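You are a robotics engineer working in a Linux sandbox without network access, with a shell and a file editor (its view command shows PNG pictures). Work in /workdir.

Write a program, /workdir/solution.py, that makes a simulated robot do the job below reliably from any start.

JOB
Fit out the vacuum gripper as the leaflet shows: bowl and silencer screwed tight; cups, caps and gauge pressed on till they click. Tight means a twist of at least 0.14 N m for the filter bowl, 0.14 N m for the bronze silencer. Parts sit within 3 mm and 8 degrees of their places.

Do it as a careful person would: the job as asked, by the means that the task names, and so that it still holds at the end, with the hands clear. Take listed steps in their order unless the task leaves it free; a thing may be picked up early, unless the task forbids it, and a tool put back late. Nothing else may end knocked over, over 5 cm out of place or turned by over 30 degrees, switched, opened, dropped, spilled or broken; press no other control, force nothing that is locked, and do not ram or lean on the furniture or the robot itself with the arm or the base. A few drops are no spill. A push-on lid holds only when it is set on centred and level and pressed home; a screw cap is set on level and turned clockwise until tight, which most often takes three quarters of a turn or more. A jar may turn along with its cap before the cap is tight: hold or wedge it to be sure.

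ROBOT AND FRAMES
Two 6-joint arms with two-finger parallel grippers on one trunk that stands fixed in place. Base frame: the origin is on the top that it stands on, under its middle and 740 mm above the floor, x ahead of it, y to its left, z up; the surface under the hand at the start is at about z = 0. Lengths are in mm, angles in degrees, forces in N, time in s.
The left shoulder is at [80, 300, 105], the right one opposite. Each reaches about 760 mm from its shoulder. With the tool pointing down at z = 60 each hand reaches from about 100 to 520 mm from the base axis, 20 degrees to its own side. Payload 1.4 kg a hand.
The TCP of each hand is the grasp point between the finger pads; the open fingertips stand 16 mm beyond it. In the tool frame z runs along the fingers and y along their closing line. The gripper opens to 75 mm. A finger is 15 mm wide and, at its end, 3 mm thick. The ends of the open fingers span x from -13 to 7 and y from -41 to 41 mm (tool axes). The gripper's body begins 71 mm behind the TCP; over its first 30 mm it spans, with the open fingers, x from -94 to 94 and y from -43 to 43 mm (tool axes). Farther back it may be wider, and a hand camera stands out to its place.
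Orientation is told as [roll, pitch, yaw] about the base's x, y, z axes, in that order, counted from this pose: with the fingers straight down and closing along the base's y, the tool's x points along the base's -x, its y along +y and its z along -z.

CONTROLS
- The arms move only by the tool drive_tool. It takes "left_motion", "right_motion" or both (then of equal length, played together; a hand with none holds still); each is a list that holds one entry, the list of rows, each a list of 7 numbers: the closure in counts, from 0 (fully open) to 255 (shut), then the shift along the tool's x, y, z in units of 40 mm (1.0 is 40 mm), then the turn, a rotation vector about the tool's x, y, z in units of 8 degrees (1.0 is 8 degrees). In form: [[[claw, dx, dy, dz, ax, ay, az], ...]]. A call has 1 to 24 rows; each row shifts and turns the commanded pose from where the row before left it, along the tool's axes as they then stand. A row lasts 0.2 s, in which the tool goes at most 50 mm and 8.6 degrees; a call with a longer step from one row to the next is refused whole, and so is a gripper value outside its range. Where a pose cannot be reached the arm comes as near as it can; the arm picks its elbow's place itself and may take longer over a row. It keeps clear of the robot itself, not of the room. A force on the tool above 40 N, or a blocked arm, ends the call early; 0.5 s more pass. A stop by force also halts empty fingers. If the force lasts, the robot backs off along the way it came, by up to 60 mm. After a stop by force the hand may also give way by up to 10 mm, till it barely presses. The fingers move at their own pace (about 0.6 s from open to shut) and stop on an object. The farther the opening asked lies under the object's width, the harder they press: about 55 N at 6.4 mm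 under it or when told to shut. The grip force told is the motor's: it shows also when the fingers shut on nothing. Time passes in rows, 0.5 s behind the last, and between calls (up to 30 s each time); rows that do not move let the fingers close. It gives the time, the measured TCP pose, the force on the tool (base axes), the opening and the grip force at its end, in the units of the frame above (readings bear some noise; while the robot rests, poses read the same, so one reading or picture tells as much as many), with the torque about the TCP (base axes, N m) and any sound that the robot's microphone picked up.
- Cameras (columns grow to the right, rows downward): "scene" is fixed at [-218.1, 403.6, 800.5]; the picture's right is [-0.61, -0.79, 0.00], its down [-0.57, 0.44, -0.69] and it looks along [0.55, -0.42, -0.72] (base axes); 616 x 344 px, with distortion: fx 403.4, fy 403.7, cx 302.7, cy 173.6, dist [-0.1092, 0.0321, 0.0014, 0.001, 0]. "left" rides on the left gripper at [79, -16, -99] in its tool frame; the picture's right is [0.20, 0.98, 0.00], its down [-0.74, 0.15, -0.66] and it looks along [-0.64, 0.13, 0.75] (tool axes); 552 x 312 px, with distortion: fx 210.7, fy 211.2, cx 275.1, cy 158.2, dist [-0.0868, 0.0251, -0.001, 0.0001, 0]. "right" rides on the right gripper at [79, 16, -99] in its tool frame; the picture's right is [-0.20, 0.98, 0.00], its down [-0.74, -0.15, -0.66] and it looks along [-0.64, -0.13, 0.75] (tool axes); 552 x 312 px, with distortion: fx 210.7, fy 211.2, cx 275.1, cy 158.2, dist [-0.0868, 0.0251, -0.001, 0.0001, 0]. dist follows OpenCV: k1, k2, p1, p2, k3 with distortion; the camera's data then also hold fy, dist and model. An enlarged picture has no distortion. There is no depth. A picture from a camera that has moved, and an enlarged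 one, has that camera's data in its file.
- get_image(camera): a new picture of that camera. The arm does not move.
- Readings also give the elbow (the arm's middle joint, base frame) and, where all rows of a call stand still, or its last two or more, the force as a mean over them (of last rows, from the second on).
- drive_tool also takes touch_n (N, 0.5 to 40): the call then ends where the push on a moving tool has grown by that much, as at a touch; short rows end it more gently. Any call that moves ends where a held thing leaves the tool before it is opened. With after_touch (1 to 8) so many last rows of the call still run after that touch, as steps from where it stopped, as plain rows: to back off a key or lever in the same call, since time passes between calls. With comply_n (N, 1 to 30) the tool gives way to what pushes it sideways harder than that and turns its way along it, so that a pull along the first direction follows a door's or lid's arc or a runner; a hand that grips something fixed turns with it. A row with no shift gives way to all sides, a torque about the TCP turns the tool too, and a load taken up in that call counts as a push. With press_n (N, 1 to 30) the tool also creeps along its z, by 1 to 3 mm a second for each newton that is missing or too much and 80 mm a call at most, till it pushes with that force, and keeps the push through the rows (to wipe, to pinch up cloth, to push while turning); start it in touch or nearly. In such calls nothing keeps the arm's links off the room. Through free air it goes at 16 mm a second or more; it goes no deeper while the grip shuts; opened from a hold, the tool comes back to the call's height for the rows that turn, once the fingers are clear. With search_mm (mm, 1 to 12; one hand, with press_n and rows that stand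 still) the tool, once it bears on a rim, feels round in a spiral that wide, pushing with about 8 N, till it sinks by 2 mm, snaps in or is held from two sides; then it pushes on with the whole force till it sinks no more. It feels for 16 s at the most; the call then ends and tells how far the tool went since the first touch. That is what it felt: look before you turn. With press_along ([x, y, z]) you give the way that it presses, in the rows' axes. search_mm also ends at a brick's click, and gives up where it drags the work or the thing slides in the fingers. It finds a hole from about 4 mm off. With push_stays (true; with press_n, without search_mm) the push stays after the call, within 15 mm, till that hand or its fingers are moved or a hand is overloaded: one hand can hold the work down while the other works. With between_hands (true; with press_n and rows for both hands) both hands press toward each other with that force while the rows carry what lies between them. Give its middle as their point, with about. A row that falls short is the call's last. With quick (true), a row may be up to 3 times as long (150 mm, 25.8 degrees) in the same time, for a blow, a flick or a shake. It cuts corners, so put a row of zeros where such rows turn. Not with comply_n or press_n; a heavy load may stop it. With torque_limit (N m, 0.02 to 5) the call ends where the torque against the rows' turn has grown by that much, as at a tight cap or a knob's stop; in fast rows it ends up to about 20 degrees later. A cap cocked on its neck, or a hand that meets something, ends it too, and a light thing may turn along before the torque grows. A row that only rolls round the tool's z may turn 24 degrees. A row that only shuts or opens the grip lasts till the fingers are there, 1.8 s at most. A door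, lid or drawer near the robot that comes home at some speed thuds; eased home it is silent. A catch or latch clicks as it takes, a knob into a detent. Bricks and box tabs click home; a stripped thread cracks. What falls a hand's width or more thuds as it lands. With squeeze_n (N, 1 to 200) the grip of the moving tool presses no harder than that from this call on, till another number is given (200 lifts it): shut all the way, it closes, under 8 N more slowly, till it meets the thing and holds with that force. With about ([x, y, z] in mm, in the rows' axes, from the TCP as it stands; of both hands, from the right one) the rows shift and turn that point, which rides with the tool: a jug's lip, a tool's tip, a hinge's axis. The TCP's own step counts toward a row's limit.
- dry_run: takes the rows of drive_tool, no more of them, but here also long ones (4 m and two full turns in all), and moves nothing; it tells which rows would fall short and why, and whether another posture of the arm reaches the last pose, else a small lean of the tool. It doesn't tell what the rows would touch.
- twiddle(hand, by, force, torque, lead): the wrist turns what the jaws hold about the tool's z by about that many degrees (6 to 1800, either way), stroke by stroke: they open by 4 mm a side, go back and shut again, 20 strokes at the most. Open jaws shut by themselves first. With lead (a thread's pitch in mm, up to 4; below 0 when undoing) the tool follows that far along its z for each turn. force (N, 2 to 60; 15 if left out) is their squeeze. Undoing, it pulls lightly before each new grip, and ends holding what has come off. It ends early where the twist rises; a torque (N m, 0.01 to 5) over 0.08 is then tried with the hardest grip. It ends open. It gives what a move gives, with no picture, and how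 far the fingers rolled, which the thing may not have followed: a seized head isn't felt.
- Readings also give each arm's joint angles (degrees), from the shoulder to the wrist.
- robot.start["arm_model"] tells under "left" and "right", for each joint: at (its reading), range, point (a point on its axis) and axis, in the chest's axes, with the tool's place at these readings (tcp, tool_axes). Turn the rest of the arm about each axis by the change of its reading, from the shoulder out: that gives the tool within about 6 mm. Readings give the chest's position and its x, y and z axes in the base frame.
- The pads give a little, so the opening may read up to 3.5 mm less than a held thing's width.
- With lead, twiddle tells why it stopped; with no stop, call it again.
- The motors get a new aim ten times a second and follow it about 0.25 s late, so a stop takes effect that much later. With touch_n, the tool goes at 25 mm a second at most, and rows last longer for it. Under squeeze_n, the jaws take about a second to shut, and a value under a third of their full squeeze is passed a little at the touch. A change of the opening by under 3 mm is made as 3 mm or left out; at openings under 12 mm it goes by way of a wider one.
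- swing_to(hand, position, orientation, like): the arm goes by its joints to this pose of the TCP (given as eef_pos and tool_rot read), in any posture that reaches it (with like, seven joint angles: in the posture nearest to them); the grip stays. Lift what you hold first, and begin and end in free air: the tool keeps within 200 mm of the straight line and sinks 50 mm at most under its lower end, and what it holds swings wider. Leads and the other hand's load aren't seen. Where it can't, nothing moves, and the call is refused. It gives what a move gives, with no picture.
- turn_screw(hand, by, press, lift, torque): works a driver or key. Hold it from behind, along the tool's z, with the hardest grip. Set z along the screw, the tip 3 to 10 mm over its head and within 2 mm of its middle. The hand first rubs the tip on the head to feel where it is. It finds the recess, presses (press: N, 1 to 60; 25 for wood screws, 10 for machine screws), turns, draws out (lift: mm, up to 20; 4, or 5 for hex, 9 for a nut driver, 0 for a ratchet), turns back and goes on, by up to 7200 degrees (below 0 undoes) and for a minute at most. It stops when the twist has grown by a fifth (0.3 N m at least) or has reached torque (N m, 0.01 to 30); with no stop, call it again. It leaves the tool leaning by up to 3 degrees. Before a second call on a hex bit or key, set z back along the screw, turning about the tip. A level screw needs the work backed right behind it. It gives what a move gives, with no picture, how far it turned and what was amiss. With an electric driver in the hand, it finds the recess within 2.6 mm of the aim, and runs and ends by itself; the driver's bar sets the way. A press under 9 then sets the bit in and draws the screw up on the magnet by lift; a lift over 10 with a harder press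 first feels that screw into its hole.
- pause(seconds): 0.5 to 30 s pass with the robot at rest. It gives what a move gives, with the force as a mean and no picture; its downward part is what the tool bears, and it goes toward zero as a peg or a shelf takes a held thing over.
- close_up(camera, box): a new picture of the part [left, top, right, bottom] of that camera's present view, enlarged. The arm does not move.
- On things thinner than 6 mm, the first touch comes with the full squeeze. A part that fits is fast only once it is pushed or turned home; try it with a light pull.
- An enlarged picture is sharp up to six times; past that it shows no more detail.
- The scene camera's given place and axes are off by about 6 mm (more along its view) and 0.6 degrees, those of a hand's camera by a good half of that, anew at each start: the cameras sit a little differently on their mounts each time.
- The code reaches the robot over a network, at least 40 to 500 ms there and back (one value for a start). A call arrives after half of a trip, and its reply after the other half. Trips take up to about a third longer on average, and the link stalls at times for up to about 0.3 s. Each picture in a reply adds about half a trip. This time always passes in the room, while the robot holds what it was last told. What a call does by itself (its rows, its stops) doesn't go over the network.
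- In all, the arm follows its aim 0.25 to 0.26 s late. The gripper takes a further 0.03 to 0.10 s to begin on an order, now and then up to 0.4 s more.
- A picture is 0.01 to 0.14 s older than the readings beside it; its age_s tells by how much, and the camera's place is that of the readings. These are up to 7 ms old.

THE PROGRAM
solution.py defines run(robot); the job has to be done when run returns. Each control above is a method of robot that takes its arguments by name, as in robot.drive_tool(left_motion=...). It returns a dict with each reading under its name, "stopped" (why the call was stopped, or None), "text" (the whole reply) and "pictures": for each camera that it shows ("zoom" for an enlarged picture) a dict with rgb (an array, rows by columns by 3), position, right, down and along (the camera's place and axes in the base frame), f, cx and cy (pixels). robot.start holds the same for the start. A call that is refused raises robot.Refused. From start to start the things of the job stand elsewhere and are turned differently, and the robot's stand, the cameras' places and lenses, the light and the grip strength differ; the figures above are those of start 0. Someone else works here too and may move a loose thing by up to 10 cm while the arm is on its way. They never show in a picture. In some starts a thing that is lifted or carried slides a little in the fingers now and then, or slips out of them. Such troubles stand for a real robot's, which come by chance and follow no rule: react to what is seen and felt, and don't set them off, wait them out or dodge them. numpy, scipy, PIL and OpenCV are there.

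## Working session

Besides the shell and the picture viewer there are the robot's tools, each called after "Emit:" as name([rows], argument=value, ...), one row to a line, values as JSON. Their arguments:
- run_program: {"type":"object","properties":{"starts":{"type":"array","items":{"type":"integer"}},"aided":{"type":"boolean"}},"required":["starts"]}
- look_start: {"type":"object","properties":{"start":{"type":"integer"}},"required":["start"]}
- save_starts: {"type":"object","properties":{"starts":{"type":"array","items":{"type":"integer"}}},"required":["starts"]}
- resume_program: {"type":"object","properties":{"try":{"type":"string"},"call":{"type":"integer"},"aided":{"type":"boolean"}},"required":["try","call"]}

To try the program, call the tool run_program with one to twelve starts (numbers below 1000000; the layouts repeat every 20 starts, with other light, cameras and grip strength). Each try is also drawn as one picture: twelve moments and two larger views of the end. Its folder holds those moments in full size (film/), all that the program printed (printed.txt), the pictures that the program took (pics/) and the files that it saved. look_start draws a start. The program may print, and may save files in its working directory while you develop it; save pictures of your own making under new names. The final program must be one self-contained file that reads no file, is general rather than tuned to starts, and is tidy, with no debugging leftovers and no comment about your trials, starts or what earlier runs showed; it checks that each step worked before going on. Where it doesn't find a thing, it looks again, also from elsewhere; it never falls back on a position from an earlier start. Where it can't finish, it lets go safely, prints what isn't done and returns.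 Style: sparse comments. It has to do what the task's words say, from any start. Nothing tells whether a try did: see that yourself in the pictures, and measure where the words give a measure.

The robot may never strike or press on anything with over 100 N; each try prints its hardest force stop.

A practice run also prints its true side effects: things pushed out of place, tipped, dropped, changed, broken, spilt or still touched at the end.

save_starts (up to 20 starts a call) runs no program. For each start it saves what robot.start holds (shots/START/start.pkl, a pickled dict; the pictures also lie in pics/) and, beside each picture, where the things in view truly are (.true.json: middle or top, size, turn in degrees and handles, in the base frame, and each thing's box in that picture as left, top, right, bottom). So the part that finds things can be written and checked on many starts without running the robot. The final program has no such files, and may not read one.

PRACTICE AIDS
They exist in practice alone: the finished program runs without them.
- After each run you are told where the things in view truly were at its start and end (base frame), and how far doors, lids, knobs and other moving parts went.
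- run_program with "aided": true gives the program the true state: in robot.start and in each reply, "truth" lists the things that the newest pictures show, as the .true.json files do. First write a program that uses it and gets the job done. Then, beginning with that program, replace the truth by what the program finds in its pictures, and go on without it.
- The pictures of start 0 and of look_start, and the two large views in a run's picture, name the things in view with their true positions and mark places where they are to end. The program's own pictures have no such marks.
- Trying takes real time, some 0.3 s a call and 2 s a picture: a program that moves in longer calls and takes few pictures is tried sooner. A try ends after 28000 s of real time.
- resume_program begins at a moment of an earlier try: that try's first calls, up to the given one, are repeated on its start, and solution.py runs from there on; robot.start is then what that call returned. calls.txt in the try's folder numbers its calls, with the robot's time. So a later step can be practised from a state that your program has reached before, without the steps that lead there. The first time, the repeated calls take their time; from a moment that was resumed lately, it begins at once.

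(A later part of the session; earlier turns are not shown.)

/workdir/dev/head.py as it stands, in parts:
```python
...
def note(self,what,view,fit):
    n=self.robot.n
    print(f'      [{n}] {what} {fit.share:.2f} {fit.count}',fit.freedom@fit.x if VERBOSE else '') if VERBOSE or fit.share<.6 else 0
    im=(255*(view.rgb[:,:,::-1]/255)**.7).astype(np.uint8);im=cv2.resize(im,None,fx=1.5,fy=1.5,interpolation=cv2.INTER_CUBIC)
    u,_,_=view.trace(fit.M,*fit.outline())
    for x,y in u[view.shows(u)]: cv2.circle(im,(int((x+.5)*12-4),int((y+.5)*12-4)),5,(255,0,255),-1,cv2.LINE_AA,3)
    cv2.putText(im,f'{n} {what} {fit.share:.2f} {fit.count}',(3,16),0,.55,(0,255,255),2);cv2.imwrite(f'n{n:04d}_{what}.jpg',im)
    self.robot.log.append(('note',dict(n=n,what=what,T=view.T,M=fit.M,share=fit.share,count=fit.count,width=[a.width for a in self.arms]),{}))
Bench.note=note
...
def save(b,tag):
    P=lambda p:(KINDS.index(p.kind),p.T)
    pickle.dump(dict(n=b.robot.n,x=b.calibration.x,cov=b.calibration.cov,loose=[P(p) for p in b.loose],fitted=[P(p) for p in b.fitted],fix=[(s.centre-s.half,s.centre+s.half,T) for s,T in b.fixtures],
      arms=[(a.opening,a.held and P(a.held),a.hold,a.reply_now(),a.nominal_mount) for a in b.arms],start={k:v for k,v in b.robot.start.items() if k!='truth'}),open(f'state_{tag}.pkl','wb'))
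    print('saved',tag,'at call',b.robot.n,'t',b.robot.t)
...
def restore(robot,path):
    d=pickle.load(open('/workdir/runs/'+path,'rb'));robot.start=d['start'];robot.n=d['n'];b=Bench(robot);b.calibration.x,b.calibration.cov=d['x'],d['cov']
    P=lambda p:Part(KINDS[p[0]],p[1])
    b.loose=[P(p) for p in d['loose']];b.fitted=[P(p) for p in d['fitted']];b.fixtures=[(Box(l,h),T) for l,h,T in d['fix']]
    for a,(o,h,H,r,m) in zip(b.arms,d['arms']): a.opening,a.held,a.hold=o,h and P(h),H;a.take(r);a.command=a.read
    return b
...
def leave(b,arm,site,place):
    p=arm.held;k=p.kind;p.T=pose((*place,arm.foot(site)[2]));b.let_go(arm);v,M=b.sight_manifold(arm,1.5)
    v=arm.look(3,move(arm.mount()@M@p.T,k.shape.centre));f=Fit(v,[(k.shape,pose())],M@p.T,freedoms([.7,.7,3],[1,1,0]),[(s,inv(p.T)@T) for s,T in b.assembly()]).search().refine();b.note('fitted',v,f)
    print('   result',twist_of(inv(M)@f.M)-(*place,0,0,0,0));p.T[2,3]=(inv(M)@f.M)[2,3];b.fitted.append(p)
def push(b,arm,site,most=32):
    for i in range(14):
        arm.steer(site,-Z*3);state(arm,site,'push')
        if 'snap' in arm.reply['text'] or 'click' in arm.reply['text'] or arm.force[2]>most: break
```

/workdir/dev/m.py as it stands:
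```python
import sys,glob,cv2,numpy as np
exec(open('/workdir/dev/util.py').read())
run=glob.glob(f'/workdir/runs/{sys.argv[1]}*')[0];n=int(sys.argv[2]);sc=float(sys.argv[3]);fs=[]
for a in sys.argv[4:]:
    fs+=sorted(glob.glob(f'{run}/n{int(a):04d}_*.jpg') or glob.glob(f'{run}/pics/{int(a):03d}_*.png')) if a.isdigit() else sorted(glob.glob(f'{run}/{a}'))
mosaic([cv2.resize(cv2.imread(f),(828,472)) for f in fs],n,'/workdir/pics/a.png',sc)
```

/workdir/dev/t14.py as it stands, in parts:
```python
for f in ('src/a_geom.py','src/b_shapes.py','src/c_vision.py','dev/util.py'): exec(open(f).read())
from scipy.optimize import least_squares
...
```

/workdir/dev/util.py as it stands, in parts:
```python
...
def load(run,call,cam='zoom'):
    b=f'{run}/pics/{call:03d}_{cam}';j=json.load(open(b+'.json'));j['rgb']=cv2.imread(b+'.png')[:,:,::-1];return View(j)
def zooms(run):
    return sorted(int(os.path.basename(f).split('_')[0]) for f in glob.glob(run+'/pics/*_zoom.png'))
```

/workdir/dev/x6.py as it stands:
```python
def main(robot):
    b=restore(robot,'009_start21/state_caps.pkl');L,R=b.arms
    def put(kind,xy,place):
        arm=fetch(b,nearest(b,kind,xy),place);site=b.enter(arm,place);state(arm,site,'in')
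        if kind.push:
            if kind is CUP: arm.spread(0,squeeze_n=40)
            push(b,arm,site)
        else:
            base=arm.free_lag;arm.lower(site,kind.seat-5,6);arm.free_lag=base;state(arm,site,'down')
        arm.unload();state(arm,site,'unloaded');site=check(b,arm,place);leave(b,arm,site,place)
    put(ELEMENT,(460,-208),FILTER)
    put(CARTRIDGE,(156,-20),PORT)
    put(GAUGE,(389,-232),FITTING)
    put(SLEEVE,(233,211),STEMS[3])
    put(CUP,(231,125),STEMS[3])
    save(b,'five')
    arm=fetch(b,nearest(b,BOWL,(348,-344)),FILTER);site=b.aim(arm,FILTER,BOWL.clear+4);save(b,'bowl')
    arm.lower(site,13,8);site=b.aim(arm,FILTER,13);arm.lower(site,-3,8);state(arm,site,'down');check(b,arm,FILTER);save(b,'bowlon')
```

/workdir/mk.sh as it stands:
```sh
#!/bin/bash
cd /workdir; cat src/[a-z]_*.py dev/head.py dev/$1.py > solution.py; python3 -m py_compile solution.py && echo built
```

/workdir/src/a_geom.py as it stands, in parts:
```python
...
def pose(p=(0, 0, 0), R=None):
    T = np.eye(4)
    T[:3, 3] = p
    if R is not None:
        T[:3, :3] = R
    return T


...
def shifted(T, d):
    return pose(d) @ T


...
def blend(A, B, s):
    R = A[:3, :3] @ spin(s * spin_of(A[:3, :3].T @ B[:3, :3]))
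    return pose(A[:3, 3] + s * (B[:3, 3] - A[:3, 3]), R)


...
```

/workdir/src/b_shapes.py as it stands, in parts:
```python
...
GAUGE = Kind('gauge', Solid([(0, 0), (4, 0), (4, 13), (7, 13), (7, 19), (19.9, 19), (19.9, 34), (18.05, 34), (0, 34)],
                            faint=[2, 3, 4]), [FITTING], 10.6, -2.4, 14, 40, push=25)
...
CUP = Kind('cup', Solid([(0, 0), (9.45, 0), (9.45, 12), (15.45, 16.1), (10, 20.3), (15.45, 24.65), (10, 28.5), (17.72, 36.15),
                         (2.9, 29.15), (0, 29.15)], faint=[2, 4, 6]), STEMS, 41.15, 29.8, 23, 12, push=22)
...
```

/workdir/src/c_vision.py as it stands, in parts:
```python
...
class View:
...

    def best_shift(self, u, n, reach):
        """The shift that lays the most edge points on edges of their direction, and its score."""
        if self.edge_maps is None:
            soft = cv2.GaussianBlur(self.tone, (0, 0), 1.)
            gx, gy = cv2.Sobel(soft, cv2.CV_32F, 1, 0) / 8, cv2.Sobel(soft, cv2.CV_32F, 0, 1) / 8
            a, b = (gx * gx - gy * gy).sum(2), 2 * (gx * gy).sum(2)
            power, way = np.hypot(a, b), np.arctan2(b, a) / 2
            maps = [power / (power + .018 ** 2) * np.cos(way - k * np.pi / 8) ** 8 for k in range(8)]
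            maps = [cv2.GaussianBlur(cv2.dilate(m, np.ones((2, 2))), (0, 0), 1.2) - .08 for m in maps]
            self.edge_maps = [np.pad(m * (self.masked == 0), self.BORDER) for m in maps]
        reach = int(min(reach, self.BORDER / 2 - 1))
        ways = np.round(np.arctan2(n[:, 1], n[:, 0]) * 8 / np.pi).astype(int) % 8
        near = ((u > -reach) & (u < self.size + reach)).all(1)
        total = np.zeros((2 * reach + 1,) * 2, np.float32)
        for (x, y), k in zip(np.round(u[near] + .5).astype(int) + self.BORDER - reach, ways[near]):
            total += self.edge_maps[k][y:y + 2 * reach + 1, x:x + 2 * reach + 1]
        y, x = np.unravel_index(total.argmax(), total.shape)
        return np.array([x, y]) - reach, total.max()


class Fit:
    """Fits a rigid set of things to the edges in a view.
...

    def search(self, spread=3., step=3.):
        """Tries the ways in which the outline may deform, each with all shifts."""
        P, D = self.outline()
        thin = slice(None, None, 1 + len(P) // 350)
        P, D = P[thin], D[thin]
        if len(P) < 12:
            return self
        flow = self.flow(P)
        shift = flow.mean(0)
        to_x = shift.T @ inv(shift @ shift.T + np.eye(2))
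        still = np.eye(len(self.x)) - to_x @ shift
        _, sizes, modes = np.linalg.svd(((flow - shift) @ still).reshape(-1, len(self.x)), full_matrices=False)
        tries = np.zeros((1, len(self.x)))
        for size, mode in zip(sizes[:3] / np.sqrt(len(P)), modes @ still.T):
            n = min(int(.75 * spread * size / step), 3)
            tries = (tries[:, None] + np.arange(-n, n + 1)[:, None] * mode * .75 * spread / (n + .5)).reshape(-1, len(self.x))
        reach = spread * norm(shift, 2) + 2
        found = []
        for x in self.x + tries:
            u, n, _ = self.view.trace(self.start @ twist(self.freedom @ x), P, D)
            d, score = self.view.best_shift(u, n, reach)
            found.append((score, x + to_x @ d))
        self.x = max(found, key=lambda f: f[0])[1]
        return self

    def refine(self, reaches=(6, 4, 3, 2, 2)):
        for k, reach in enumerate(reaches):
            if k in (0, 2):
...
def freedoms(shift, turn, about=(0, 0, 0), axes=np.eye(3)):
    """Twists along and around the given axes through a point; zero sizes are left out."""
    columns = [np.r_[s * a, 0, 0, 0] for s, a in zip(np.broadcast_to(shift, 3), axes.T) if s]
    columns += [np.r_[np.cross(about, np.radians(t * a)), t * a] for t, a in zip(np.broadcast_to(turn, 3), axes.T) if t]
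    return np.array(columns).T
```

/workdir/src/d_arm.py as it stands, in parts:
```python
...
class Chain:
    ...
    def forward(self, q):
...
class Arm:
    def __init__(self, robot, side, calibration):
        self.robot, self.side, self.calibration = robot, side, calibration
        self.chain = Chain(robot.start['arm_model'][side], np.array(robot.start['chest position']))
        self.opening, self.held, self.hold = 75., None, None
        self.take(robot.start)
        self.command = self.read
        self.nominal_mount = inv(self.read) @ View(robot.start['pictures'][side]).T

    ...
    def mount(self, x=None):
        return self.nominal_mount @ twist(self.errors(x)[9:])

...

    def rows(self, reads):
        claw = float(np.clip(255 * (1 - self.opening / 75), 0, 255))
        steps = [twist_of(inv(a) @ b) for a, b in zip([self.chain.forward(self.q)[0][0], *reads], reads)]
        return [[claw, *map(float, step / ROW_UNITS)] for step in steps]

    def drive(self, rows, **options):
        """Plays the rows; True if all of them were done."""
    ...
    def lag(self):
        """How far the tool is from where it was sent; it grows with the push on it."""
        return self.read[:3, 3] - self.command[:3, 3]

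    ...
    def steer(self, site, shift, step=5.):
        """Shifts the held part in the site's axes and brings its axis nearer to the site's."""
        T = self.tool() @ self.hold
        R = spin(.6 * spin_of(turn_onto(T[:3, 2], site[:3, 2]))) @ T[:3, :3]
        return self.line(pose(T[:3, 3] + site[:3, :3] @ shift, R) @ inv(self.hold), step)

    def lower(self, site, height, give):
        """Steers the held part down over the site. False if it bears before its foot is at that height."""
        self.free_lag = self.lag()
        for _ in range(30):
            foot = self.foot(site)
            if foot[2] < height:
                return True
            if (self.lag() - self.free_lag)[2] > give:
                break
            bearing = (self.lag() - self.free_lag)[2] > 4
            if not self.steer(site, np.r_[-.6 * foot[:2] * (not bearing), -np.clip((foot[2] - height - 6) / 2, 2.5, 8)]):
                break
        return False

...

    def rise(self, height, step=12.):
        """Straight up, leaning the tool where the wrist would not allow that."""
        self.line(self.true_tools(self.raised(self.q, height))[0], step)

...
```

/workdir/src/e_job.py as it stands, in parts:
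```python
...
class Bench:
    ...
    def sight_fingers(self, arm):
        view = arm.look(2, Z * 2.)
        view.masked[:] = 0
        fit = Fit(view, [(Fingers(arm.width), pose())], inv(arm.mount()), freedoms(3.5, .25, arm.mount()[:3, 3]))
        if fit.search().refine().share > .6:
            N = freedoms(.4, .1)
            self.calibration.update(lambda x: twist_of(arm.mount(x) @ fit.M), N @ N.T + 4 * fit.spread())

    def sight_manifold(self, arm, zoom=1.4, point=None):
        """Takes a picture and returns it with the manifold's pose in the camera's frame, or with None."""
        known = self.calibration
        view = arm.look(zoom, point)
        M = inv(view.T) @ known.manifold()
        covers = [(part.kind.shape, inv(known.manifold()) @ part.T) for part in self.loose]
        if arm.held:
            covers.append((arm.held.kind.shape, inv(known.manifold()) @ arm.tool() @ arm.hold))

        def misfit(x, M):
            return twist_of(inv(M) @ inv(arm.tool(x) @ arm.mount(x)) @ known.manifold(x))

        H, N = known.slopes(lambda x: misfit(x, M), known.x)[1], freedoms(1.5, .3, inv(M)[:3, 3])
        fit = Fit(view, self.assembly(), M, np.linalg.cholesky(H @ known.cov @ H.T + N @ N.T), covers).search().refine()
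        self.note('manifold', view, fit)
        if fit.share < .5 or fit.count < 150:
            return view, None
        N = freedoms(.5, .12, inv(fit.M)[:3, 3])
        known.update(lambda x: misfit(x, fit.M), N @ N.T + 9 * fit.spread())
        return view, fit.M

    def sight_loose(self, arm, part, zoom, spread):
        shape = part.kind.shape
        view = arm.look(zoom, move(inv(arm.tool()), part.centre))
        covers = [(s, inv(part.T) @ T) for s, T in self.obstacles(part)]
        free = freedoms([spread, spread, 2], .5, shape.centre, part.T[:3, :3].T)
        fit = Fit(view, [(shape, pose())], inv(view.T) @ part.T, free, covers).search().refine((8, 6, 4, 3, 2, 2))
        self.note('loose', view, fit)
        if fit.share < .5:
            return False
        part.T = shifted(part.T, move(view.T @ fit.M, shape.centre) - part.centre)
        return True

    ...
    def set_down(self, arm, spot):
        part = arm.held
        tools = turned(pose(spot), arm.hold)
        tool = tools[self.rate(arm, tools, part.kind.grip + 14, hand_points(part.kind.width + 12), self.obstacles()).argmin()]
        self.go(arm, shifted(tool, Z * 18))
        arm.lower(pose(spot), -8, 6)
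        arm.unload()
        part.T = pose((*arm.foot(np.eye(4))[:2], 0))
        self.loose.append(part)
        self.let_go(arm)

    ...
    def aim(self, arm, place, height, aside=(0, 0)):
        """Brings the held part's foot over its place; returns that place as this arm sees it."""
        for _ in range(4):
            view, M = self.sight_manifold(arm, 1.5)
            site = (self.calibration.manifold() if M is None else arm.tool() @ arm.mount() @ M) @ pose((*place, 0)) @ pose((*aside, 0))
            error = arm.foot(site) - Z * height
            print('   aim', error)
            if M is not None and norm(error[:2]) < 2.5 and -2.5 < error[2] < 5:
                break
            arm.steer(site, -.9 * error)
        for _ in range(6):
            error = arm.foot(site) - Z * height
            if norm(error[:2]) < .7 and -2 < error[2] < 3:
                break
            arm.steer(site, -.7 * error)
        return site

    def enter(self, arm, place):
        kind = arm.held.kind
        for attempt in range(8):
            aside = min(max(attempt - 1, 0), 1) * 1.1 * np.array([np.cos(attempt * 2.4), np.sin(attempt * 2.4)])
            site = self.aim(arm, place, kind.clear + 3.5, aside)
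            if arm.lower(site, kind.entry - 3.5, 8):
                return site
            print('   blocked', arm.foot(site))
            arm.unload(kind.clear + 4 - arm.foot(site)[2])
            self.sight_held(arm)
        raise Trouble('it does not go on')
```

View /workdir/pics/a.png

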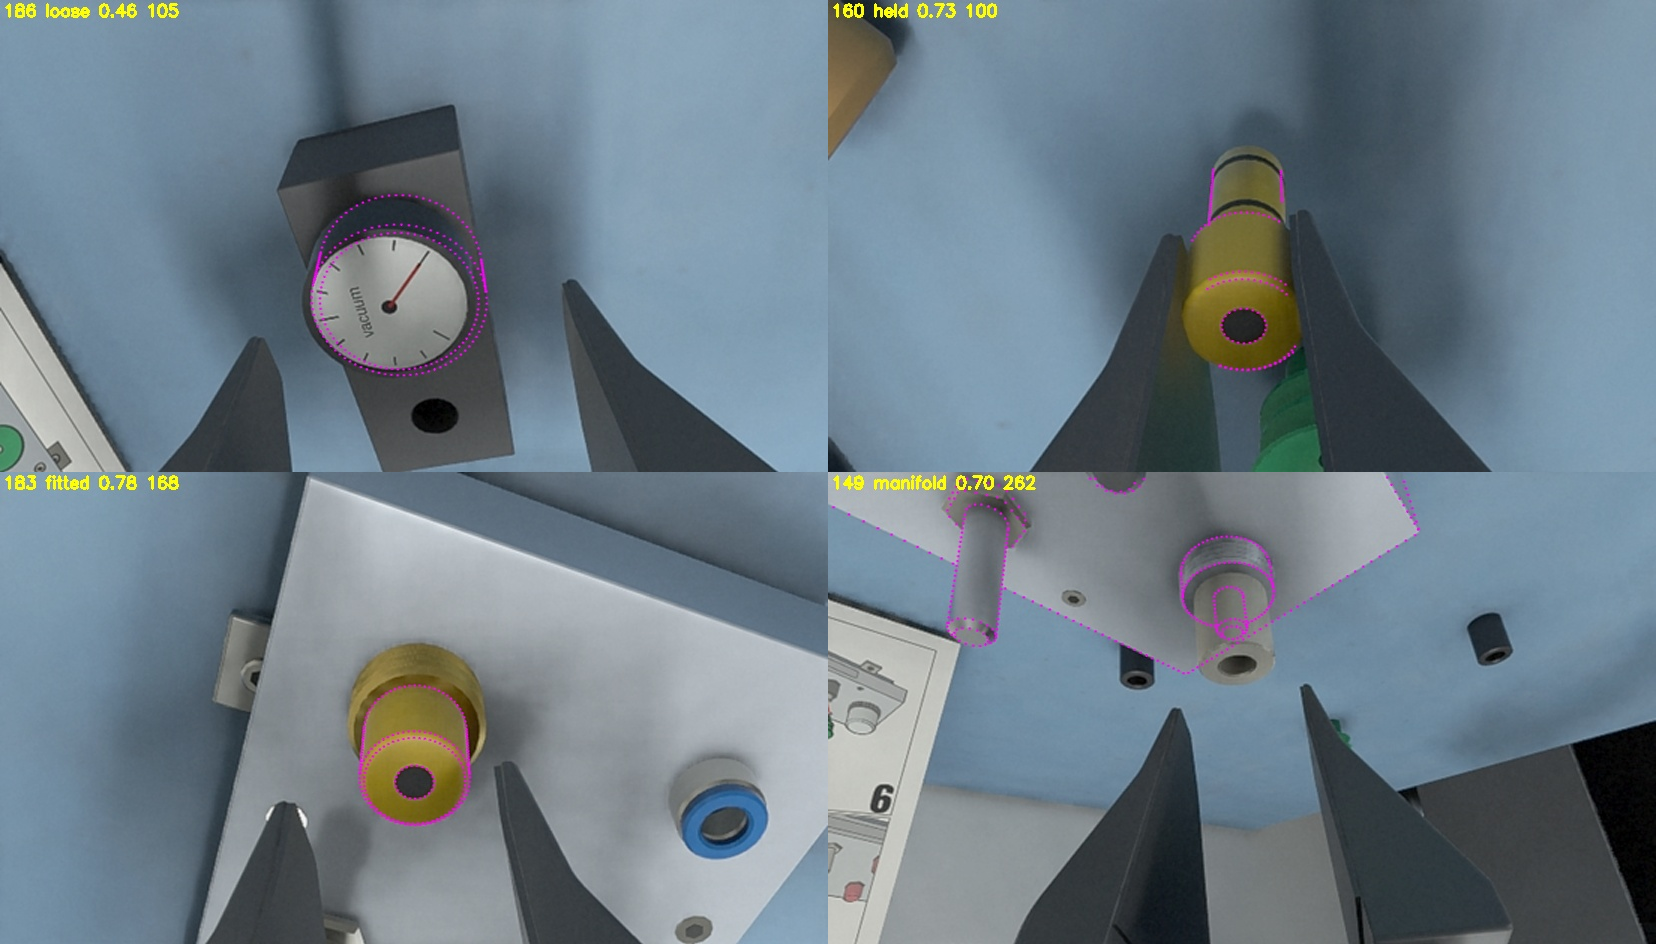

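```bash
cd /workdir && python3 - <<'EOF'
s=open('src/c_vision.py').read()
s=s.replace('''    def best_shift(self, u, n, reach):
        """The shift that lays the most edge points on edges of their direction, and its score."""''','''    def best_shifts(self, u, n, reach):
        """The shifts that lay the most edge points on edges of their direction, with their scores."""''')
s=s.replace('''        y, x = np.unravel_index(total.argmax(), total.shape)
        return np.array([x, y]) - reach, total.max()
''','''        peaks = np.argwhere(total == cv2.dilate(total, np.ones((5, 5))))
        return [(total[y, x], np.array([x, y]) - reach) for y, x in peaks[np.argsort(-total[tuple(peaks.T)])[:4]]]
''')
s=s.replace('''    def search(self, spread=3., step=3.):
        """Tries the ways in which the outline may deform, each with all shifts."""''','''    def guesses(self, spread=3., step=2.2):
        """Tries the ways in which the outline may deform, each with all shifts; the best come first."""''')
s=s.replace('''        if len(P) < 12:
            return self
        flow''','''        if len(P) < 12:
            return []
        flow''')
s=s.replace('''            d, score = self.view.best_shift(u, n, reach)
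            found.append((score, x + to_x @ d))
        self.x = max(found, key=lambda f: f[0])[1]
        return self

    def refine(self, reaches=(6, 4, 3, 2, 2)):
''','''            found += [(score, x + to_x @ d) for score, d in self.view.best_shifts(u, n, reach)]
        distinct = []
        for _, x in sorted(found, key=lambda f: -f[0])[:60]:
            if all(np.sqrt(((flow @ (x - other)) ** 2).sum(1).mean()) > 3 for other in distinct):
                distinct.append(x)
        return distinct

    def solve(self, tries=5):
        """The best of the fits that grow from the first guesses."""
        fits = [self]
        for x in self.guesses()[:tries]:
            fits.append(Fit(self.view, self.things, self.start, self.freedom, self.covers))
            fits[-1].x = x
            fits[-1].refine()
        return max(fits, key=lambda fit: fit.score - fit.x @ fit.x / 4 if fit.count else -1e9)

    def refine(self, reaches=(6, 4, 3, 3, 2, 2)):
''')
open('src/c_vision.py','w').write(s)
s=open('src/e_job.py').read()
s=s.replace('''arm.mount()[:3, 3]))
        if fit.search().refine().share > .6:''','''arm.mount()[:3, 3])).solve()
        if fit.share > .6:''').replace("covers).search().refine()\n","covers).solve(2)\n").replace(".search().refine((8, 6, 4, 3, 2, 2))",".solve()")
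s=s.replace("[spread, spread, 2]","[spread, spread, 2.5]")
open('src/e_job.py','w').write(s)
s=open('dev/head.py').read()
s=s.replace(".search().refine()",".solve()").replace("M=fit.M,share","M=fit.M,start=fit.start,freedom=fit.freedom,share")
open('dev/head.py','w').write(s)
EOF
cat > dev/t15.py <<'EOF'
for f in ('src/a_geom.py','src/b_shapes.py','src/c_vision.py','dev/util.py'): exec(open(f).read())
R='runs/012_start21';notes={k['n']:k for n,k,r in pickle.load(open(R+'/log.pkl','rb')) if n=='note'}
print(zooms(R))
k=notes[186];v=load(R,zooms(R)[-1]);M=k['M']@pose((-3.9,-6.7,0))
t=time.time();f=Fit(v,[(GAUGE.shape,pose())],M,freedoms([7,7,2.5],.5,GAUGE.shape.centre)).solve();print(f.share,f.count,f.freedom@f.x,time.time()-t)
EOF
python3 dev/t15.py; ./mk.sh x6
```

```text
[135, 139, 142, 149, 153, 155, 157, 170, 171, 175, 176, 179, 183, 187, 191, 193, 207, 208, 211, 212, 216]
0.7652173913043478 176 [ 6.33  7.82 -1.98 -0.84  0.17  0.  ] 0.589392900466919
built
```

Emit:
resume_program(try="009_start21", call=114)

```text
start 21: the program ran to its end; ended at 422 s after 244 calls; force stops 0; side effects: head cup is still touched; picture: runs/013_start21/film.png
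truly, at the start (base frame, mm): spacer sleeve middle [233.0, 211.0, 13.0], turned 140.0 degrees; spacer sleeve middle [182.0, 367.0, 13.0], turned -157.0 degrees; spacer sleeve middle [437.0, 208.0, 13.0], turned 122.0 degrees; spacer sleeve middle [283.0, 347.0, 13.0], turned 105.0 degrees; filter element middle [460.0, -208.0, 13.0], turned -16.0 degrees; ejector cartridge middle [156.0, -20.0, 22.0], turned 21.0 degrees; suction cup middle [114.0, 137.0, 18.0], turned -69.0 degrees; suction cup middle [231.0, 125.0, 18.0], turned -64.0 degrees; suction cup middle [154.0, 48.0, 18.0], turned -55.0 degrees; suction cup middle [420.0, 398.0, 18.0], turned 128.0 degrees; blanking cap middle [216.0, -213.0, 9.0], turned 96.0 degrees; blanking cap middle [399.0, -114.0, 9.0], turned -21.0 degrees; filter bowl middle [348.0, -344.0, 22.0], turned -116.0 degrees; bronze silencer middle [235.0, -59.0, 16.0], turned 123.0 degrees; vacuum gauge middle [389.0, -232.0, 38.0], turned -81.0 degrees; parts stand middle [385.0, -207.0, 17.0], turned -81.0 degrees
truly, at the end (base frame, mm): spacer sleeve middle [306.0, -5.0, 63.0], turned 111.0 degrees; suction cup middle [114.0, 137.0, 18.0], turned -69.0 degrees; suction cup middle [304.0, -6.0, 111.0], turned 27.0 degrees; suction cup middle [154.0, 48.0, 18.0], turned -55.0 degrees; suction cup middle [420.0, 398.0, 18.0], turned 128.0 degrees; blanking cap middle [306.0, 50.0, 60.0], turned 29.0 degrees; blanking cap middle [364.0, 50.0, 59.0], turned -57.0 degrees; filter bowl middle [348.0, -344.0, 22.0], turned -116.0 degrees; bronze silencer middle [235.0, -59.0, 16.0], turned 123.0 degrees; vacuum gauge middle [305.0, -65.0, 62.0], turned -158.0 degrees; parts stand middle [385.0, -207.0, 17.0], turned -81.0 degrees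; gripper leaflet middle [598.0, -67.0, 133.0], turned -87.0 degrees
 -0.7 -0.1 -0.1  0.2 -0.1]
      [263] fitted 0.82 151 [ 0.8 -0.6 -3.   0.1 -0.1  0. ]
   result [ 0.8 -0.6  3.2  0.1 -0.1 -0. ]
cup plan 9.7 left lean 7 None cpu 2.6
      [266] loose 0.88 179 [-0.4  3.9  1.  -0.4  0.  -0. ]
      [269] loose 0.94 210 [ 0.2  0.3  0.9 -0.5 -0.  -0. ]
   grip 29.0 9.9 [-0.2 -0.1  2.   0.2 -0.1  0.4]
      [272] held 0.82 129 [-0.4  0.3  0.1  1.1  1.1 -0.2]
   held 25.3 [-0.4  0.3  0.1  1.1  1.1 -0.2]
      [275] manifold 0.75 785 [ 0.1 -0.6  0.6 -0.1  0.1 -0.1]
   aim [-0.3 -1.9  8.3]
      [277] manifold 0.73 777 [ 0.4 -0.1  0.3 -0.1  0.1  0. ]
   aim [-1.2 -0.8  1.9]
   blocked [ 0.8  0.2 39.3]
      [287] held 0.80 127 [-0.2  0.  -0.2  0.4  0.2 -0.1]
      [288] manifold 0.74 791 [ 1.   1.  -0.1 -0.   0.1  0.1]
   aim [ 0.6 -0.5  3.5]
   blocked [-1.   0.2 40.3]
      [298] held 0.88 138 [-0.1  0.1  0.1  0.1  0.3 -0. ]
      [299] manifold 0.72 806 [ 0.1  0.2 -0.  -0.   0.1  0. ]
   aim [-1.4  4.3  0.6]
      [301] manifold 0.72 793 [-0.3 -0.4  0.1  0.   0.1 -0.1]
   aim [ 1.   0.8 -2.1]
   blocked [ 0.2 -0.  39.4]
      [309] held 0.85 134 [-0.   0.  -0.1  0.2 -0.1 -0. ]
      [310] manifold 0.72 782 [-0.4 -0.6 -0.1 -0.1  0.1 -0.1]
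   aim [-0.9 -2.1 -0.5]
   blocked [-0.3  0.2 40.2]
      [319] held 0.88 138 [ 0.  -0.1  0.  -0.2 -0.   0. ]
      [320] manifold 0.76 823 [0.8 0.9 0.1 0.  0.1 0.2]
   aim [0.  1.1 4.1]
   blocked [ 0.9 -0.9 39. ]
      [330] held 0.88 138 [-0.   0.   0.1  0.   0.  -0. ]
      [331] manifold 0.70 782 [ 0.   0.2 -0.  -0.1  0.2  0. ]
   aim [-0.1  0.1 -1.3]
   blocked [-0.4 -0.2 39.1]
      [338] held 0.89 140 [ 0.2  0.1  0.1  0.1 -0.1  0. ]
      [339] manifold 0.75 821 [ 0.3  0.4 -0.   0.   0.  -0. ]
   aim [-0.3 -0.4  0.2]
   blocked [ 0.2 -1.5 40. ]
      [347] held 0.81 127 [-0.2 -0.1 -0.1 -0.   0.2 -0. ]
      [348] manifold 0.73 797 [-0.2 -0.2 -0.  -0.   0.  -0.1]
   aim [1.5 1.  1.3]
   blocked [ 0.  -0.2 40.2]
      [358] held 0.88 138 [ 0.  0.  0.  0.  0. -0.]
Traceback (most recent call last):
  File "solution.py", line 1044, in run
    try: main(robot)
         ~~~~^^^^^^^
  File "solution.py", line 1081, in main
    put(CUP,(231,125),STEMS[3])
    ~~~^^^^^^^^^^^^^^^^^^^^^^^^
  File "solution.py", line 1070, in put
    arm=fetch(b,nearest(b,kind,xy),place);site=b.enter(arm,place);state(arm,site,'in')
                                               ~~~~~~~^^^^^^^^^^^
  File "solution.py", line 994, in enter
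    raise Trouble('it does not go on')
<run_path>.Trouble: it does not go on
```

```bash
cd /workdir && sed -n '/^gauge plan/,/^cup plan/p' runs/013_start21/printed.txt | cut -c1-200 | grep -v manifold
```

```text
gauge plan 12.5 right lean 0 None cpu 1.5
      [183] loose 0.88 202 [ 6.   8.4 -0.4  0.   0.1 -0. ]
      [186] loose 0.94 216 [-0.4  1.5 -0.1 -0.3  0.1  0. ]
   grip 38.8 36.1 [ 0.2 -1.   1.7  0.1 -0.  -0.1]
      [192] held 0.99 149 [-0.3 -0.1 -0.  -0.4 -0.1  0. ]
   held 38.8 [-0.3 -0.1 -0.  -0.4 -0.1  0. ]
   aim [ 3.4  2.1 12.4]
   aim [-1.4 -1.2 -0.5]
    in foot [ 0.3 -1.   6.9] lean [0.1 0.2] F [ 0.8  0.5 -0.3] tq [1. 4. 1.] lag [ 0.4 -0.8  0.6] w 38.8 t 243.3
    push foot [ 0.1 -0.4  4.2] lean [0.1 0. ] F [-0.4 -0.3  0.5] tq [-2.  0.  2.] lag [ 0.1 -0.3  0.8] w 38.8 t 244.4
    push foot [ 0.2 -0.1  2. ] lean [-0.  0.] F [ 0.7 -0.2  1.1] tq [-2.  6.  2.] lag [0.3 0.  1.6] w 38.8 t 245.5
    push foot [-0.4 -0.2 -0.7] lean [0.1 0. ] F [-0.1  0.2  1.9] tq [ 2. -4.  3.] lag [-0.3 -0.1  1.9] w 38.8 t 246.5
    push foot [-0.6  0.2 -0.9] lean [-0.  0.] F [2.7 1.7 4.4] tq [-4.  2.  1.] lag [-0.5  0.3  4.7] w 38.8 t 247.6
    push foot [-0.4 -0.1 -1. ] lean [-0.  0.] F [3.9 2.1 6.4] tq [-4.  0.  1.] lag [-0.3  0.   7.6] w 38.8 t 248.7
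    push foot [-0.6  0.2 -1.2] lean [-0.2 -0.2] F [4.  3.6 8.4] tq [-6.  4.  5.] lag [-0.5  0.2 10.4] w 38.8 t 249.7
    push foot [-0.3 -0.1 -1.2] lean [-0.3 -0.2] F [3.6 2.6 8.2] tq [-9.  5.  1.] lag [-0.3 -0.2 13.4] w 38.8 t 250.8
    push foot [-0.3 -0.1 -1.4] lean [-0.4 -0.4] F [3.4 2.9 9.8] tq [-9.  6.  3.] lag [-0.4 -0.3 16.2] w 38.8 t 251.8
    push foot [-0.4  0.1 -1.6] lean [-0.3 -0.4] F [0.2 0.  9.6] tq [-6.  0.  1.] lag [-0.6 -0.3 19. ] w 38.8 t 252.9
    push foot [-0.2 -0.2 -1.7] lean [-0.3 -0.5] F [ 1.8  1.4 12.1] tq [-11.  -1.   1.] lag [-0.3 -0.7 21.8] w 38.8 t 253.9
    push foot [-0.6  0.3 -1.9] lean [-0.3 -0.4] F [ 1.2  0.  12. ] tq [-1. -7. -2.] lag [-0.8 -0.3 24.6] w 38.8 t 255.0
    push foot [-0.7  0.4 -2.1] lean [-0.3 -0.5] F [ 2.3  1.2 14.5] tq [-7.  0. -2.] lag [-0.9 -0.2 27.4] w 38.8 t 256.1
    push foot [-0.6  0.5 -2.2] lean [-0.3 -0.4] F [-1.2 -1.5 14.1] tq [ 4. -6. -4.] lag [-0.9 -0.2 30.2] w 38.8 t 257.1
    push foot [-0.6  0.4 -2.3] lean [ 0.  -0.2] F [-1.7 -1.7 16.4] tq [ 2. -5. -2.] lag [-0.6 -0.3 33.1] w 38.8 t 258.2
    unloaded foot [-0.9  0.1 -0.2] lean [2.  1.6] F [-0.2 -1.6  0. ] tq [ 2.  1. -1.] lag [-1.1 -0.8  1.3] w 38.8 t 260.2
      [219] held 0.95 143 [ 0.   0.3 -0.2  0.2  0.1 -0. ]
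    seen foot [-0.4 -0.   0.2] lean [1.7 1.5] F [-0.2 -1.6  0. ] tq [ 2.  1. -1.] lag [-1.1 -0.8  1.3] w 38.8 t 260.2
      [224] fitted 0.83 191 [ 0.   0.3 -0.8  0.1 -0.3  0. ]
   result [ 0.   0.3 -0.5  0.1 -0.3  0. ]
sleeve plan 11.5 left lean 7 None cpu 1.7
      [229] loose 0.95 201 [-5.2  6.1 -1.   0.2  0.1 -0. ]
      [232] loose 0.79 162 [-0.  -0.3  0.6  0.2  0.   0. ]
   grip 17.2 30.2 [ 0.9 -0.3  0.8 -0.  -0.1 -0.1]
      [236] held 0.92 91 [-0.4  0.5  0.5  0.3 -0.   0. ]
   held 17.0 [-0.4  0.5  0.5  0.3 -0.   0. ]
   aim [ 1.5 -0.6  6.5]
   aim [-0.4 -0.5  1.1]
    in foot [-0.2  0.2 35.2] lean [-0.1  0.1] F [-4.2  2.5 -1.5] tq [ 2. -6.  0.] lag [-1.3  1.4  3.9] w 17.0 t 299.2
    down foot [-0.1 -0.5  3.2] lean [-0.2  0.3] F [ 2.3 -2.9  6.9] tq [ 8.  5. -1.] lag [-1.6 -0.2 10.8] w 17.0 t 309.4
    unloaded foot [-1.6 -1.6  6. ] lean [-0.3  0.1] F [-1.1  2.  -0.9] tq [-9.  2. -2.] lag [-0.5  0.1  2.2] w 17.0 t 310.7
      [258] held 0.82 80 [ 0.3 -0.1 -0.3 -0.1  0.1 -0. ]
    seen foot [ 0.  -0.8  6.2] lean [-0.2  0.1] F [-1.1  2.  -0.9] tq [-9.  2. -2.] lag [-0.5  0.1  2.2] w 17.0 t 310.7
      [263] fitted 0.82 151 [ 0.8 -0.6 -3.   0.1 -0.1  0. ]
   result [ 0.8 -0.6  3.2  0.1 -0.1 -0. ]
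cup plan 9.7 left lean 7 None cpu 2.6
```

```bash
cd /workdir && python3 - <<'EOF'
s=open('src/d_arm.py').read()
a=s.index('    def lower(');b=s.index('    def rise(')
s=s[:a]+'''    def pressed(self):
        return (self.lag() - self.free_lag)[2]

    def lower(self, site, height, give):
        """Steers the held part down over the site. False if the arm gives that many mm before the foot is at the height."""
        for _ in range(40):
            foot, pressed = self.foot(site), self.pressed()
            if foot[2] < height:
                return True
            step = (give - pressed) / 2 if pressed > 4 else (foot[2] - height - 6) / 2
            if pressed > give or not self.steer(site, np.r_[-.6 * foot[:2] * (pressed < 4), -np.clip(step, 2.5, 8)]):
                break
        return False

    def unload(self, rise=0):
        """Takes the push off the tool by sending it to where it is."""
        goal = shifted(self.read, Z * rise - self.free_lag)
        n = int(norm(goal[:3, 3] - self.command[:3, 3]) / 10) + 1
        self.drive(self.rows([blend(self.command, goal, (i + 1) / n) for i in range(n)] + [goal], self.command))

'''+s[b:]
s=s.replace('''    def rows(self, reads):
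''','''    def rows(self, reads, start=None):
        start = self.chain.forward(self.q)[0][0] if start is None else start
''').replace("zip([self.chain.forward(self.q)[0][0], *reads], reads)","zip([start, *reads], reads)").replace("self.command = self.read\n        self.nominal","self.command, self.free_lag = self.read, Z * 0\n        self.nominal")
open('src/d_arm.py','w').write(s)
s=open('src/e_job.py').read()
s=s.replace('''        arm.lower(pose(spot), -8, 6)''','''        arm.free_lag = arm.lag()
        arm.lower(pose(spot), -8, 7)''').replace('''            arm.steer(site, -.7 * error)
''','''            arm.steer(site, -.7 * error)
        arm.free_lag = arm.lag()
''').replace("kind.entry - 3.5, 8)","kind.entry - 3.5, 28 if kind is CUP else 9)")
open('src/e_job.py','w').write(s)
s=open('dev/head.py').read()
s=s.replace("b.fitted.append(p)\n","b.fitted.append(p);save(b,str(len(b.fitted)))\n").replace("most=32","most=33").replace("arm.steer(site,-Z*3)","arm.steer(site,-Z*6)").replace("range(14)","range(18)").replace("a.command=a.read","a.command=a.read if len(c)==0 else c[0]").replace("(o,h,H,r,m) in","(o,h,H,r,m,*c) in").replace("a.nominal_mount)","a.nominal_mount,a.command)")
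open('dev/head.py','w').write(s)
s=open('dev/x6.py').read()
s=s.replace("base=arm.free_lag;arm.lower(site,kind.seat-5,6);arm.free_lag=base;","arm.lower(site,kind.seat+1,12);").replace("arm.lower(site,-3,8)","arm.lower(site,-3,10)")
open('dev/x6.py','w').write(s)
EOF
./mk.sh x6
```

```text
built
```

Emit:
resume_program(try="009_start21", call=114)

```text
start 21: the program ran to its end; ended at 493 s after 279 calls; force stops 0; side effects: head bowl is still touched; picture: runs/014_start21/film.png
truly, at the start (base frame, mm): spacer sleeve middle [233.0, 211.0, 13.0], turned 140.0 degrees; spacer sleeve middle [182.0, 367.0, 13.0], turned -157.0 degrees; spacer sleeve middle [437.0, 208.0, 13.0], turned 122.0 degrees; spacer sleeve middle [283.0, 347.0, 13.0], turned 105.0 degrees; filter element middle [460.0, -208.0, 13.0], turned -16.0 degrees; ejector cartridge middle [156.0, -20.0, 22.0], turned 21.0 degrees; suction cup middle [114.0, 137.0, 18.0], turned -69.0 degrees; suction cup middle [231.0, 125.0, 18.0], turned -64.0 degrees; suction cup middle [154.0, 48.0, 18.0], turned -55.0 degrees; suction cup middle [420.0, 398.0, 18.0], turned 128.0 degrees; blanking cap middle [216.0, -213.0, 9.0], turned 96.0 degrees; blanking cap middle [399.0, -114.0, 9.0], turned -21.0 degrees; filter bowl middle [348.0, -344.0, 22.0], turned -116.0 degrees; bronze silencer middle [235.0, -59.0, 16.0], turned 123.0 degrees; vacuum gauge middle [389.0, -232.0, 38.0], turned -81.0 degrees; parts stand middle [385.0, -207.0, 17.0], turned -81.0 degrees
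truly, at the end (base frame, mm): spacer sleeve middle [306.0, -5.0, 63.0], turned 110.0 degrees; spacer sleeve middle [182.0, 367.0, 13.0], turned -157.0 degrees; spacer sleeve middle [437.0, 208.0, 13.0], turned 122.0 degrees; spacer sleeve middle [283.0, 347.0, 13.0], turned 105.0 degrees; filter element middle [335.0, 168.0, 69.0], turned -6.0 degrees; ejector cartridge middle [363.0, -65.0, 50.0], turned 53.0 degrees; suction cup middle [114.0, 137.0, 18.0], turned -69.0 degrees; suction cup middle [306.0, -5.0, 93.0], turned 37.0 degrees; suction cup middle [154.0, 48.0, 18.0], turned -55.0 degrees; suction cup middle [420.0, 398.0, 18.0], turned 128.0 degrees; blanking cap middle [306.0, 50.0, 60.0], turned 29.0 degrees; blanking cap middle [364.0, 50.0, 59.0], turned -57.0 degrees; filter bowl middle [335.0, 168.0, 74.0], turned -96.0 degrees; bronze silencer middle [235.0, -59.0, 16.0], turned 123.0 degrees; vacuum gauge middle [305.0, -65.0, 61.0], turned -110.0 degrees; gripper leaflet middle [598.0, -67.0, 133.0], turned -87.0 degrees
   push foot [-0.7 -1.3 23.8] lean [-0.1  0.3] F [-1.9  2.6 25.9] tq [ 8. -4.  0.] lag [-1.  -0.5 67. ] w 32.3 t 383.9
    push foot [-0.6 -0.4 21. ] lean [0.1 0. ] F [-1.7  1.8 28.7] tq [17.  3.  2.] lag [-0.4 -0.2 70.2] w 32.3 t 385.2
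    push foot [-1.3 -1.  18.9] lean [-0.  0.] F [ 0.2  1.7 30.2] tq [10.  8. -2.] lag [-0.8 -1.2 74.1] w 32.3 t 386.4
    push foot [-1.4 -1.5 18.6] lean [-0.3  0.3] F [-0.9  1.1 32.5] tq [15.  4.  4.] lag [-0.7 -2.  79.8] w 32.3 t 387.7
    push foot [-1.2 -1.8 17.8] lean [-0.6  0.6] F [-3.7  4.  33.5] tq [ 4. -4.  1.] lag [-0.3 -2.6 85. ] w 32.3 t 388.9
    unloaded foot [ 0.5 -2.6 27.7] lean [-1.3  1.4] F [-1.   1.1  2.8] tq [-9.  6. -5.] lag [0.7 0.7 8.1] w 32.3 t 391.6
      [323] held 0.96 160 [ 1.7  1.3  1.2  0.9 -1.8  0. ]
      [324] manifold 0.76 829 [-0.7 -0.8 -0.8 -0.   0.1 -0.1]
    seen foot [-0.1 -0.2 29.6] lean [-0.  -0.2] F [-1.   1.1  2.8] tq [-9.  6. -5.] lag [0.7 0.7 8.1] w 32.3 t 391.6
      [327] manifold 0.74 1069 [-0.5 -0.5 -0.2 -0.1  0.1 -0.1]
      [328] fitted 0.93 196 [-0.1 -0.1  0.2  0.  -0.   0. ]
   result [-0.1 -0.1 29.7  0.  -0.  -0. ]
saved 7 at call 328 t 396.1
saved five at call 328 t 396.1
filter bowl plan 20.1 right lean 7 [ 160. -100.    0.] cpu 2.5
      [333] loose 0.81 263 [ 6.4  5.7  0.2 -0.6  0.4 -0. ]
      [336] loose 0.79 246 [ 0.4 -0.4 -0.5 -0.6  0.2 -0. ]
   grip 39.2 31.0 [ 0.6 -0.1  1.3  0.2  0.3  0.4]
      [340] held 0.72 150 [-0.  -0.  -0.  -0.5  0.2 -0.1]
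   held 39.1 [-0.  -0.  -0.  -0.5  0.2 -0.1]
filter bowl plan 8.4 left lean 0 None cpu 2.3
      [357] loose 0.57 186 [-1.  -3.   0.8 -0.2  0.3 -0. ]
      [360] loose 0.88 279 [-1.8 -0.6  4.  -0.2  0.3  0. ]
   grip 40.0 30.0 [ 0.9  0.1  1.3 -0.5 -0.5  0. ]
      [366] held 0.86 187 [0.7 0.3 0.8 0.  0.2 0. ]
   held 40.0 [0.7 0.3 0.8 0.  0.2 0. ]
      [369] manifold 0.81 1236 [ 1.3  1.6 -2.1  0.2  0.2  0. ]
   aim [-1.4 -1.9 13.6]
      [371] manifold 0.81 1072 [ 1.   1.4 -1.9  0.2  0.3  0. ]
   aim [-0.2 -2.   0.5]
saved bowl at call 372 t 472.0
      [380] manifold 0.82 722 [ 0.1 -0.3 -1.7  0.2  0.2 -0.1]
   aim [ 1.5  1.  -0.3]
    down foot [-0.4  0.5  8.4] lean [-0.4  0.1] F [ 0.7 -0.4  7.9] tq [17.  5. -2.] lag [-0.7  0.9 12.5] w 40.0 t 492.4
      [392] held 0.77 168 [-0.3 -0.3 -0.2 -0.1  0.3  0. ]
      [393] manifold 0.83 706 [ 0.3 -0.2 -1.9  0.2  0.2 -0. ]
    seen foot [-0.9  0.5  8.6] lean [-0.2 -0.1] F [ 0.7 -0.4  7.9] tq [17.  5. -2.] lag [-0.7  0.9 12.5] w 40.0 t 492.4
saved bowlon at call 393 t 492.4
```

```bash
cd /workdir && sed -n '/^gauge plan/,/^filter bowl plan/p' runs/014_start21/printed.txt | cut -c1-150 | grep -E 'push|heard|result|unloaded|blocked| in foot|seen|stop'; python3 dev/m.py 014 3 .75 357 360 366 371 392 393
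```

```text
   blocked [ 0.9  1.4 11.4]
    in foot [-0.6  0.6  6.4] lean [ 0.  -0.1] F [2.8 1.7 1.5] tq [-4.  6.  4.] lag [-0.6 -0.5  0.7] w 38.8 t 272.8
    push foot [-0.7 -0.3  1. ] lean [ 0.  -0.1] F [ 0.5  1.1 -0.4] tq [-2. -2.  0.] lag [-0.6 -1.4  1.3] w 38.8 t 274.1
    push foot [-0.6  0.4 -0.7] lean [-0.  -0.2] F [0.9 2.3 3. ] tq [1. 0. 1.] lag [-0.5 -0.8  5.6] w 38.8 t 275.4
    push foot [-1.3  1.1 -1. ] lean [-0.3 -0.3] F [-0.8  0.2  5.5] tq [9. 3. 7.] lag [-1.3 -0.2 11.2] w 38.8 t 276.6
    push foot [-1.1  1.  -1.3] lean [-0.7 -0.8] F [-1.8 -2.4  6.8] tq [4. 3. 2.] lag [-1.3 -0.6 16.9] w 38.8 t 277.9
    push foot [-1.   1.  -1.5] lean [-0.8 -0.7] F [-0.2 -0.4  9.9] tq [9. 4. 1.] lag [-1.4 -0.8 22.6] w 38.8 t 279.2
    push foot [-0.6  0.8 -1.8] lean [-0.7 -0.3] F [-0.8 -1.6 12.6] tq [6. 4. 0.] lag [-1.  -0.8 28.3] w 38.8 t 280.4
    push foot [-1.   1.1 -2. ] lean [-0.5 -0.1] F [-1.  -0.3 15.5] tq [11.  1.  0.] lag [-1.2 -0.3 34. ] w 38.8 t 281.7
      [242] drive_tool: heard: snap
    push foot [-0.4  0.4 -3.1] lean [-0.4 -0.1] F [ 1.   1.7 18.4] tq [18. 35. -5.] lag [-0.5 -0.9 38.9] w 38.8 t 282.9
    unloaded foot [-0.7  0.6 -1.7] lean [-0.6 -0.3] F [2.  1.7 1.1] tq [-6. 31.  3.] lag [-0.1 -1.1 -0.4] w 38.8 t 284.8
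    seen foot [-0.2 -0.1 -1.5] lean [-0.2 -0.4] F [2.  1.7 1.1] tq [-6. 31.  3.] lag [-0.1 -1.1 -0.4] w 38.8 t 284.8
   result [-0.2 -0.  -1.5  0.4 -0.2 -0. ]
    in foot [ 1.2  0.7 36.6] lean [0.1 0.2] F [ 0.1 -1.9  0.6] tq [ 8. -2.  2.] lag [ 0.4  0.8 -0.3] w 17.0 t 321.6
    unloaded foot [ 0.8 -0.2  5.4] lean [-0.1  0.1] F [-1.3  2.5 -0.9] tq [-3. -6. -2.] lag [-0.2  0.5  0.4] w 17.0 t 332.6
    seen foot [ 0.8 -0.5  5.1] lean [ 0.4 -0.1] F [-1.3  2.5 -0.9] tq [-3. -6. -2.] lag [-0.2  0.5  0.4] w 17.0 t 332.6
   result [ 0.8 -0.4  3.2  0.1 -0.1 -0. ]
      [306] drive_tool: heard: snap
    in foot [-0.7 -1.4 27.7] lean [-0.1  0.1] F [-2.9  4.9  2.3] tq [-3. -3. -4.] lag [-1.8  0.2 10.6] w 32.8 t 370.5
    push foot [ 0.3 -1.3 27.9] lean [-0.2  0.3] F [ 0.7 -1.8  8.7] tq [15.  9.  1.] lag [-0.8  0.5 16.9] w 32.4 t 372.6
    push foot [ 0.6 -1.3 27.5] lean [-0.4  0.6] F [ 1.1 -1.5 10.7] tq [15.  8.  3.] lag [-0.5  0.6 22.5] w 32.4 t 373.8
    push foot [ 0.1 -1.3 26.9] lean [-0.4  0.6] F [-2.3  1.9 10.6] tq [9. 8. 2.] lag [-1.   0.5 28. ] w 32.4 t 375.1
    push foot [ 0.3 -1.7 26.7] lean [-0.8  1. ] F [-0.3  0.6 14.5] tq [17.  8.  1.] lag [-1.   0.3 33.8] w 32.4 t 376.4
    push foot [ 0.5 -1.7 26.2] lean [-0.6  0.8] F [-0.9  1.9 15.5] tq [4. 5. 3.] lag [-0.7  0.2 39.3] w 32.3 t 377.6
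    push foot [ 0.3 -1.8 25.9] lean [-0.5  0.7] F [-2.4  4.2 16.8] tq [-4. -8. -2.] lag [-0.8  0.  45.1] w 32.3 t 378.9
    push foot [ 0.3 -2.  25.3] lean [-0.6  0.8] F [-2.6  3.2 19. ] tq [8. 4. 4.] lag [-0.8 -0.2 50.5] w 32.3 t 380.1
    push foot [-0.  -2.2 25. ] lean [-0.6  0.8] F [ 0.   1.7 23.1] tq [16. 11.  6.] lag [-0.9 -0.6 56.3] w 32.3 t 381.4
    push foot [ 0.4 -1.7 24.7] lean [-0.6  0.8] F [-3.6  3.9 22.9] tq [11. -4.  5.] lag [-0.3 -0.4 62. ] w 32.3 t 382.6
    push foot [-0.7 -1.3 23.8] lean [-0.1  0.3] F [-1.9  2.6 25.9] tq [ 8. -4.  0.] lag [-1.  -0.5 67. ] w 32.3 t 383.9
    push foot [-0.6 -0.4 21. ] lean [0.1 0. ] F [-1.7  1.8 28.7] tq [17.  3.  2.] lag [-0.4 -0.2 70.2] w 32.3 t 385.2
    push foot [-1.3 -1.  18.9] lean [-0.  0.] F [ 0.2  1.7 30.2] tq [10.  8. -2.] lag [-0.8 -1.2 74.1] w 32.3 t 386.4
    push foot [-1.4 -1.5 18.6] lean [-0.3  0.3] F [-0.9  1.1 32.5] tq [15.  4.  4.] lag [-0.7 -2.  79.8] w 32.3 t 387.7
    push foot [-1.2 -1.8 17.8] lean [-0.6  0.6] F [-3.7  4.  33.5] tq [ 4. -4.  1.] lag [-0.3 -2.6 85. ] w 32.3 t 388.9
    unloaded foot [ 0.5 -2.6 27.7] lean [-1.3  1.4] F [-1.   1.1  2.8] tq [-9.  6. -5.] lag [0.7 0.7 8.1] w 32.3 t 391.6
    seen foot [-0.1 -0.2 29.6] lean [-0.  -0.2] F [-1.   1.1  2.8] tq [-9.  6. -5.] lag [0.7 0.7 8.1] w 32.3 t 391.6
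   result [-0.1 -0.1 29.7  0.  -0.  -0. ]
```

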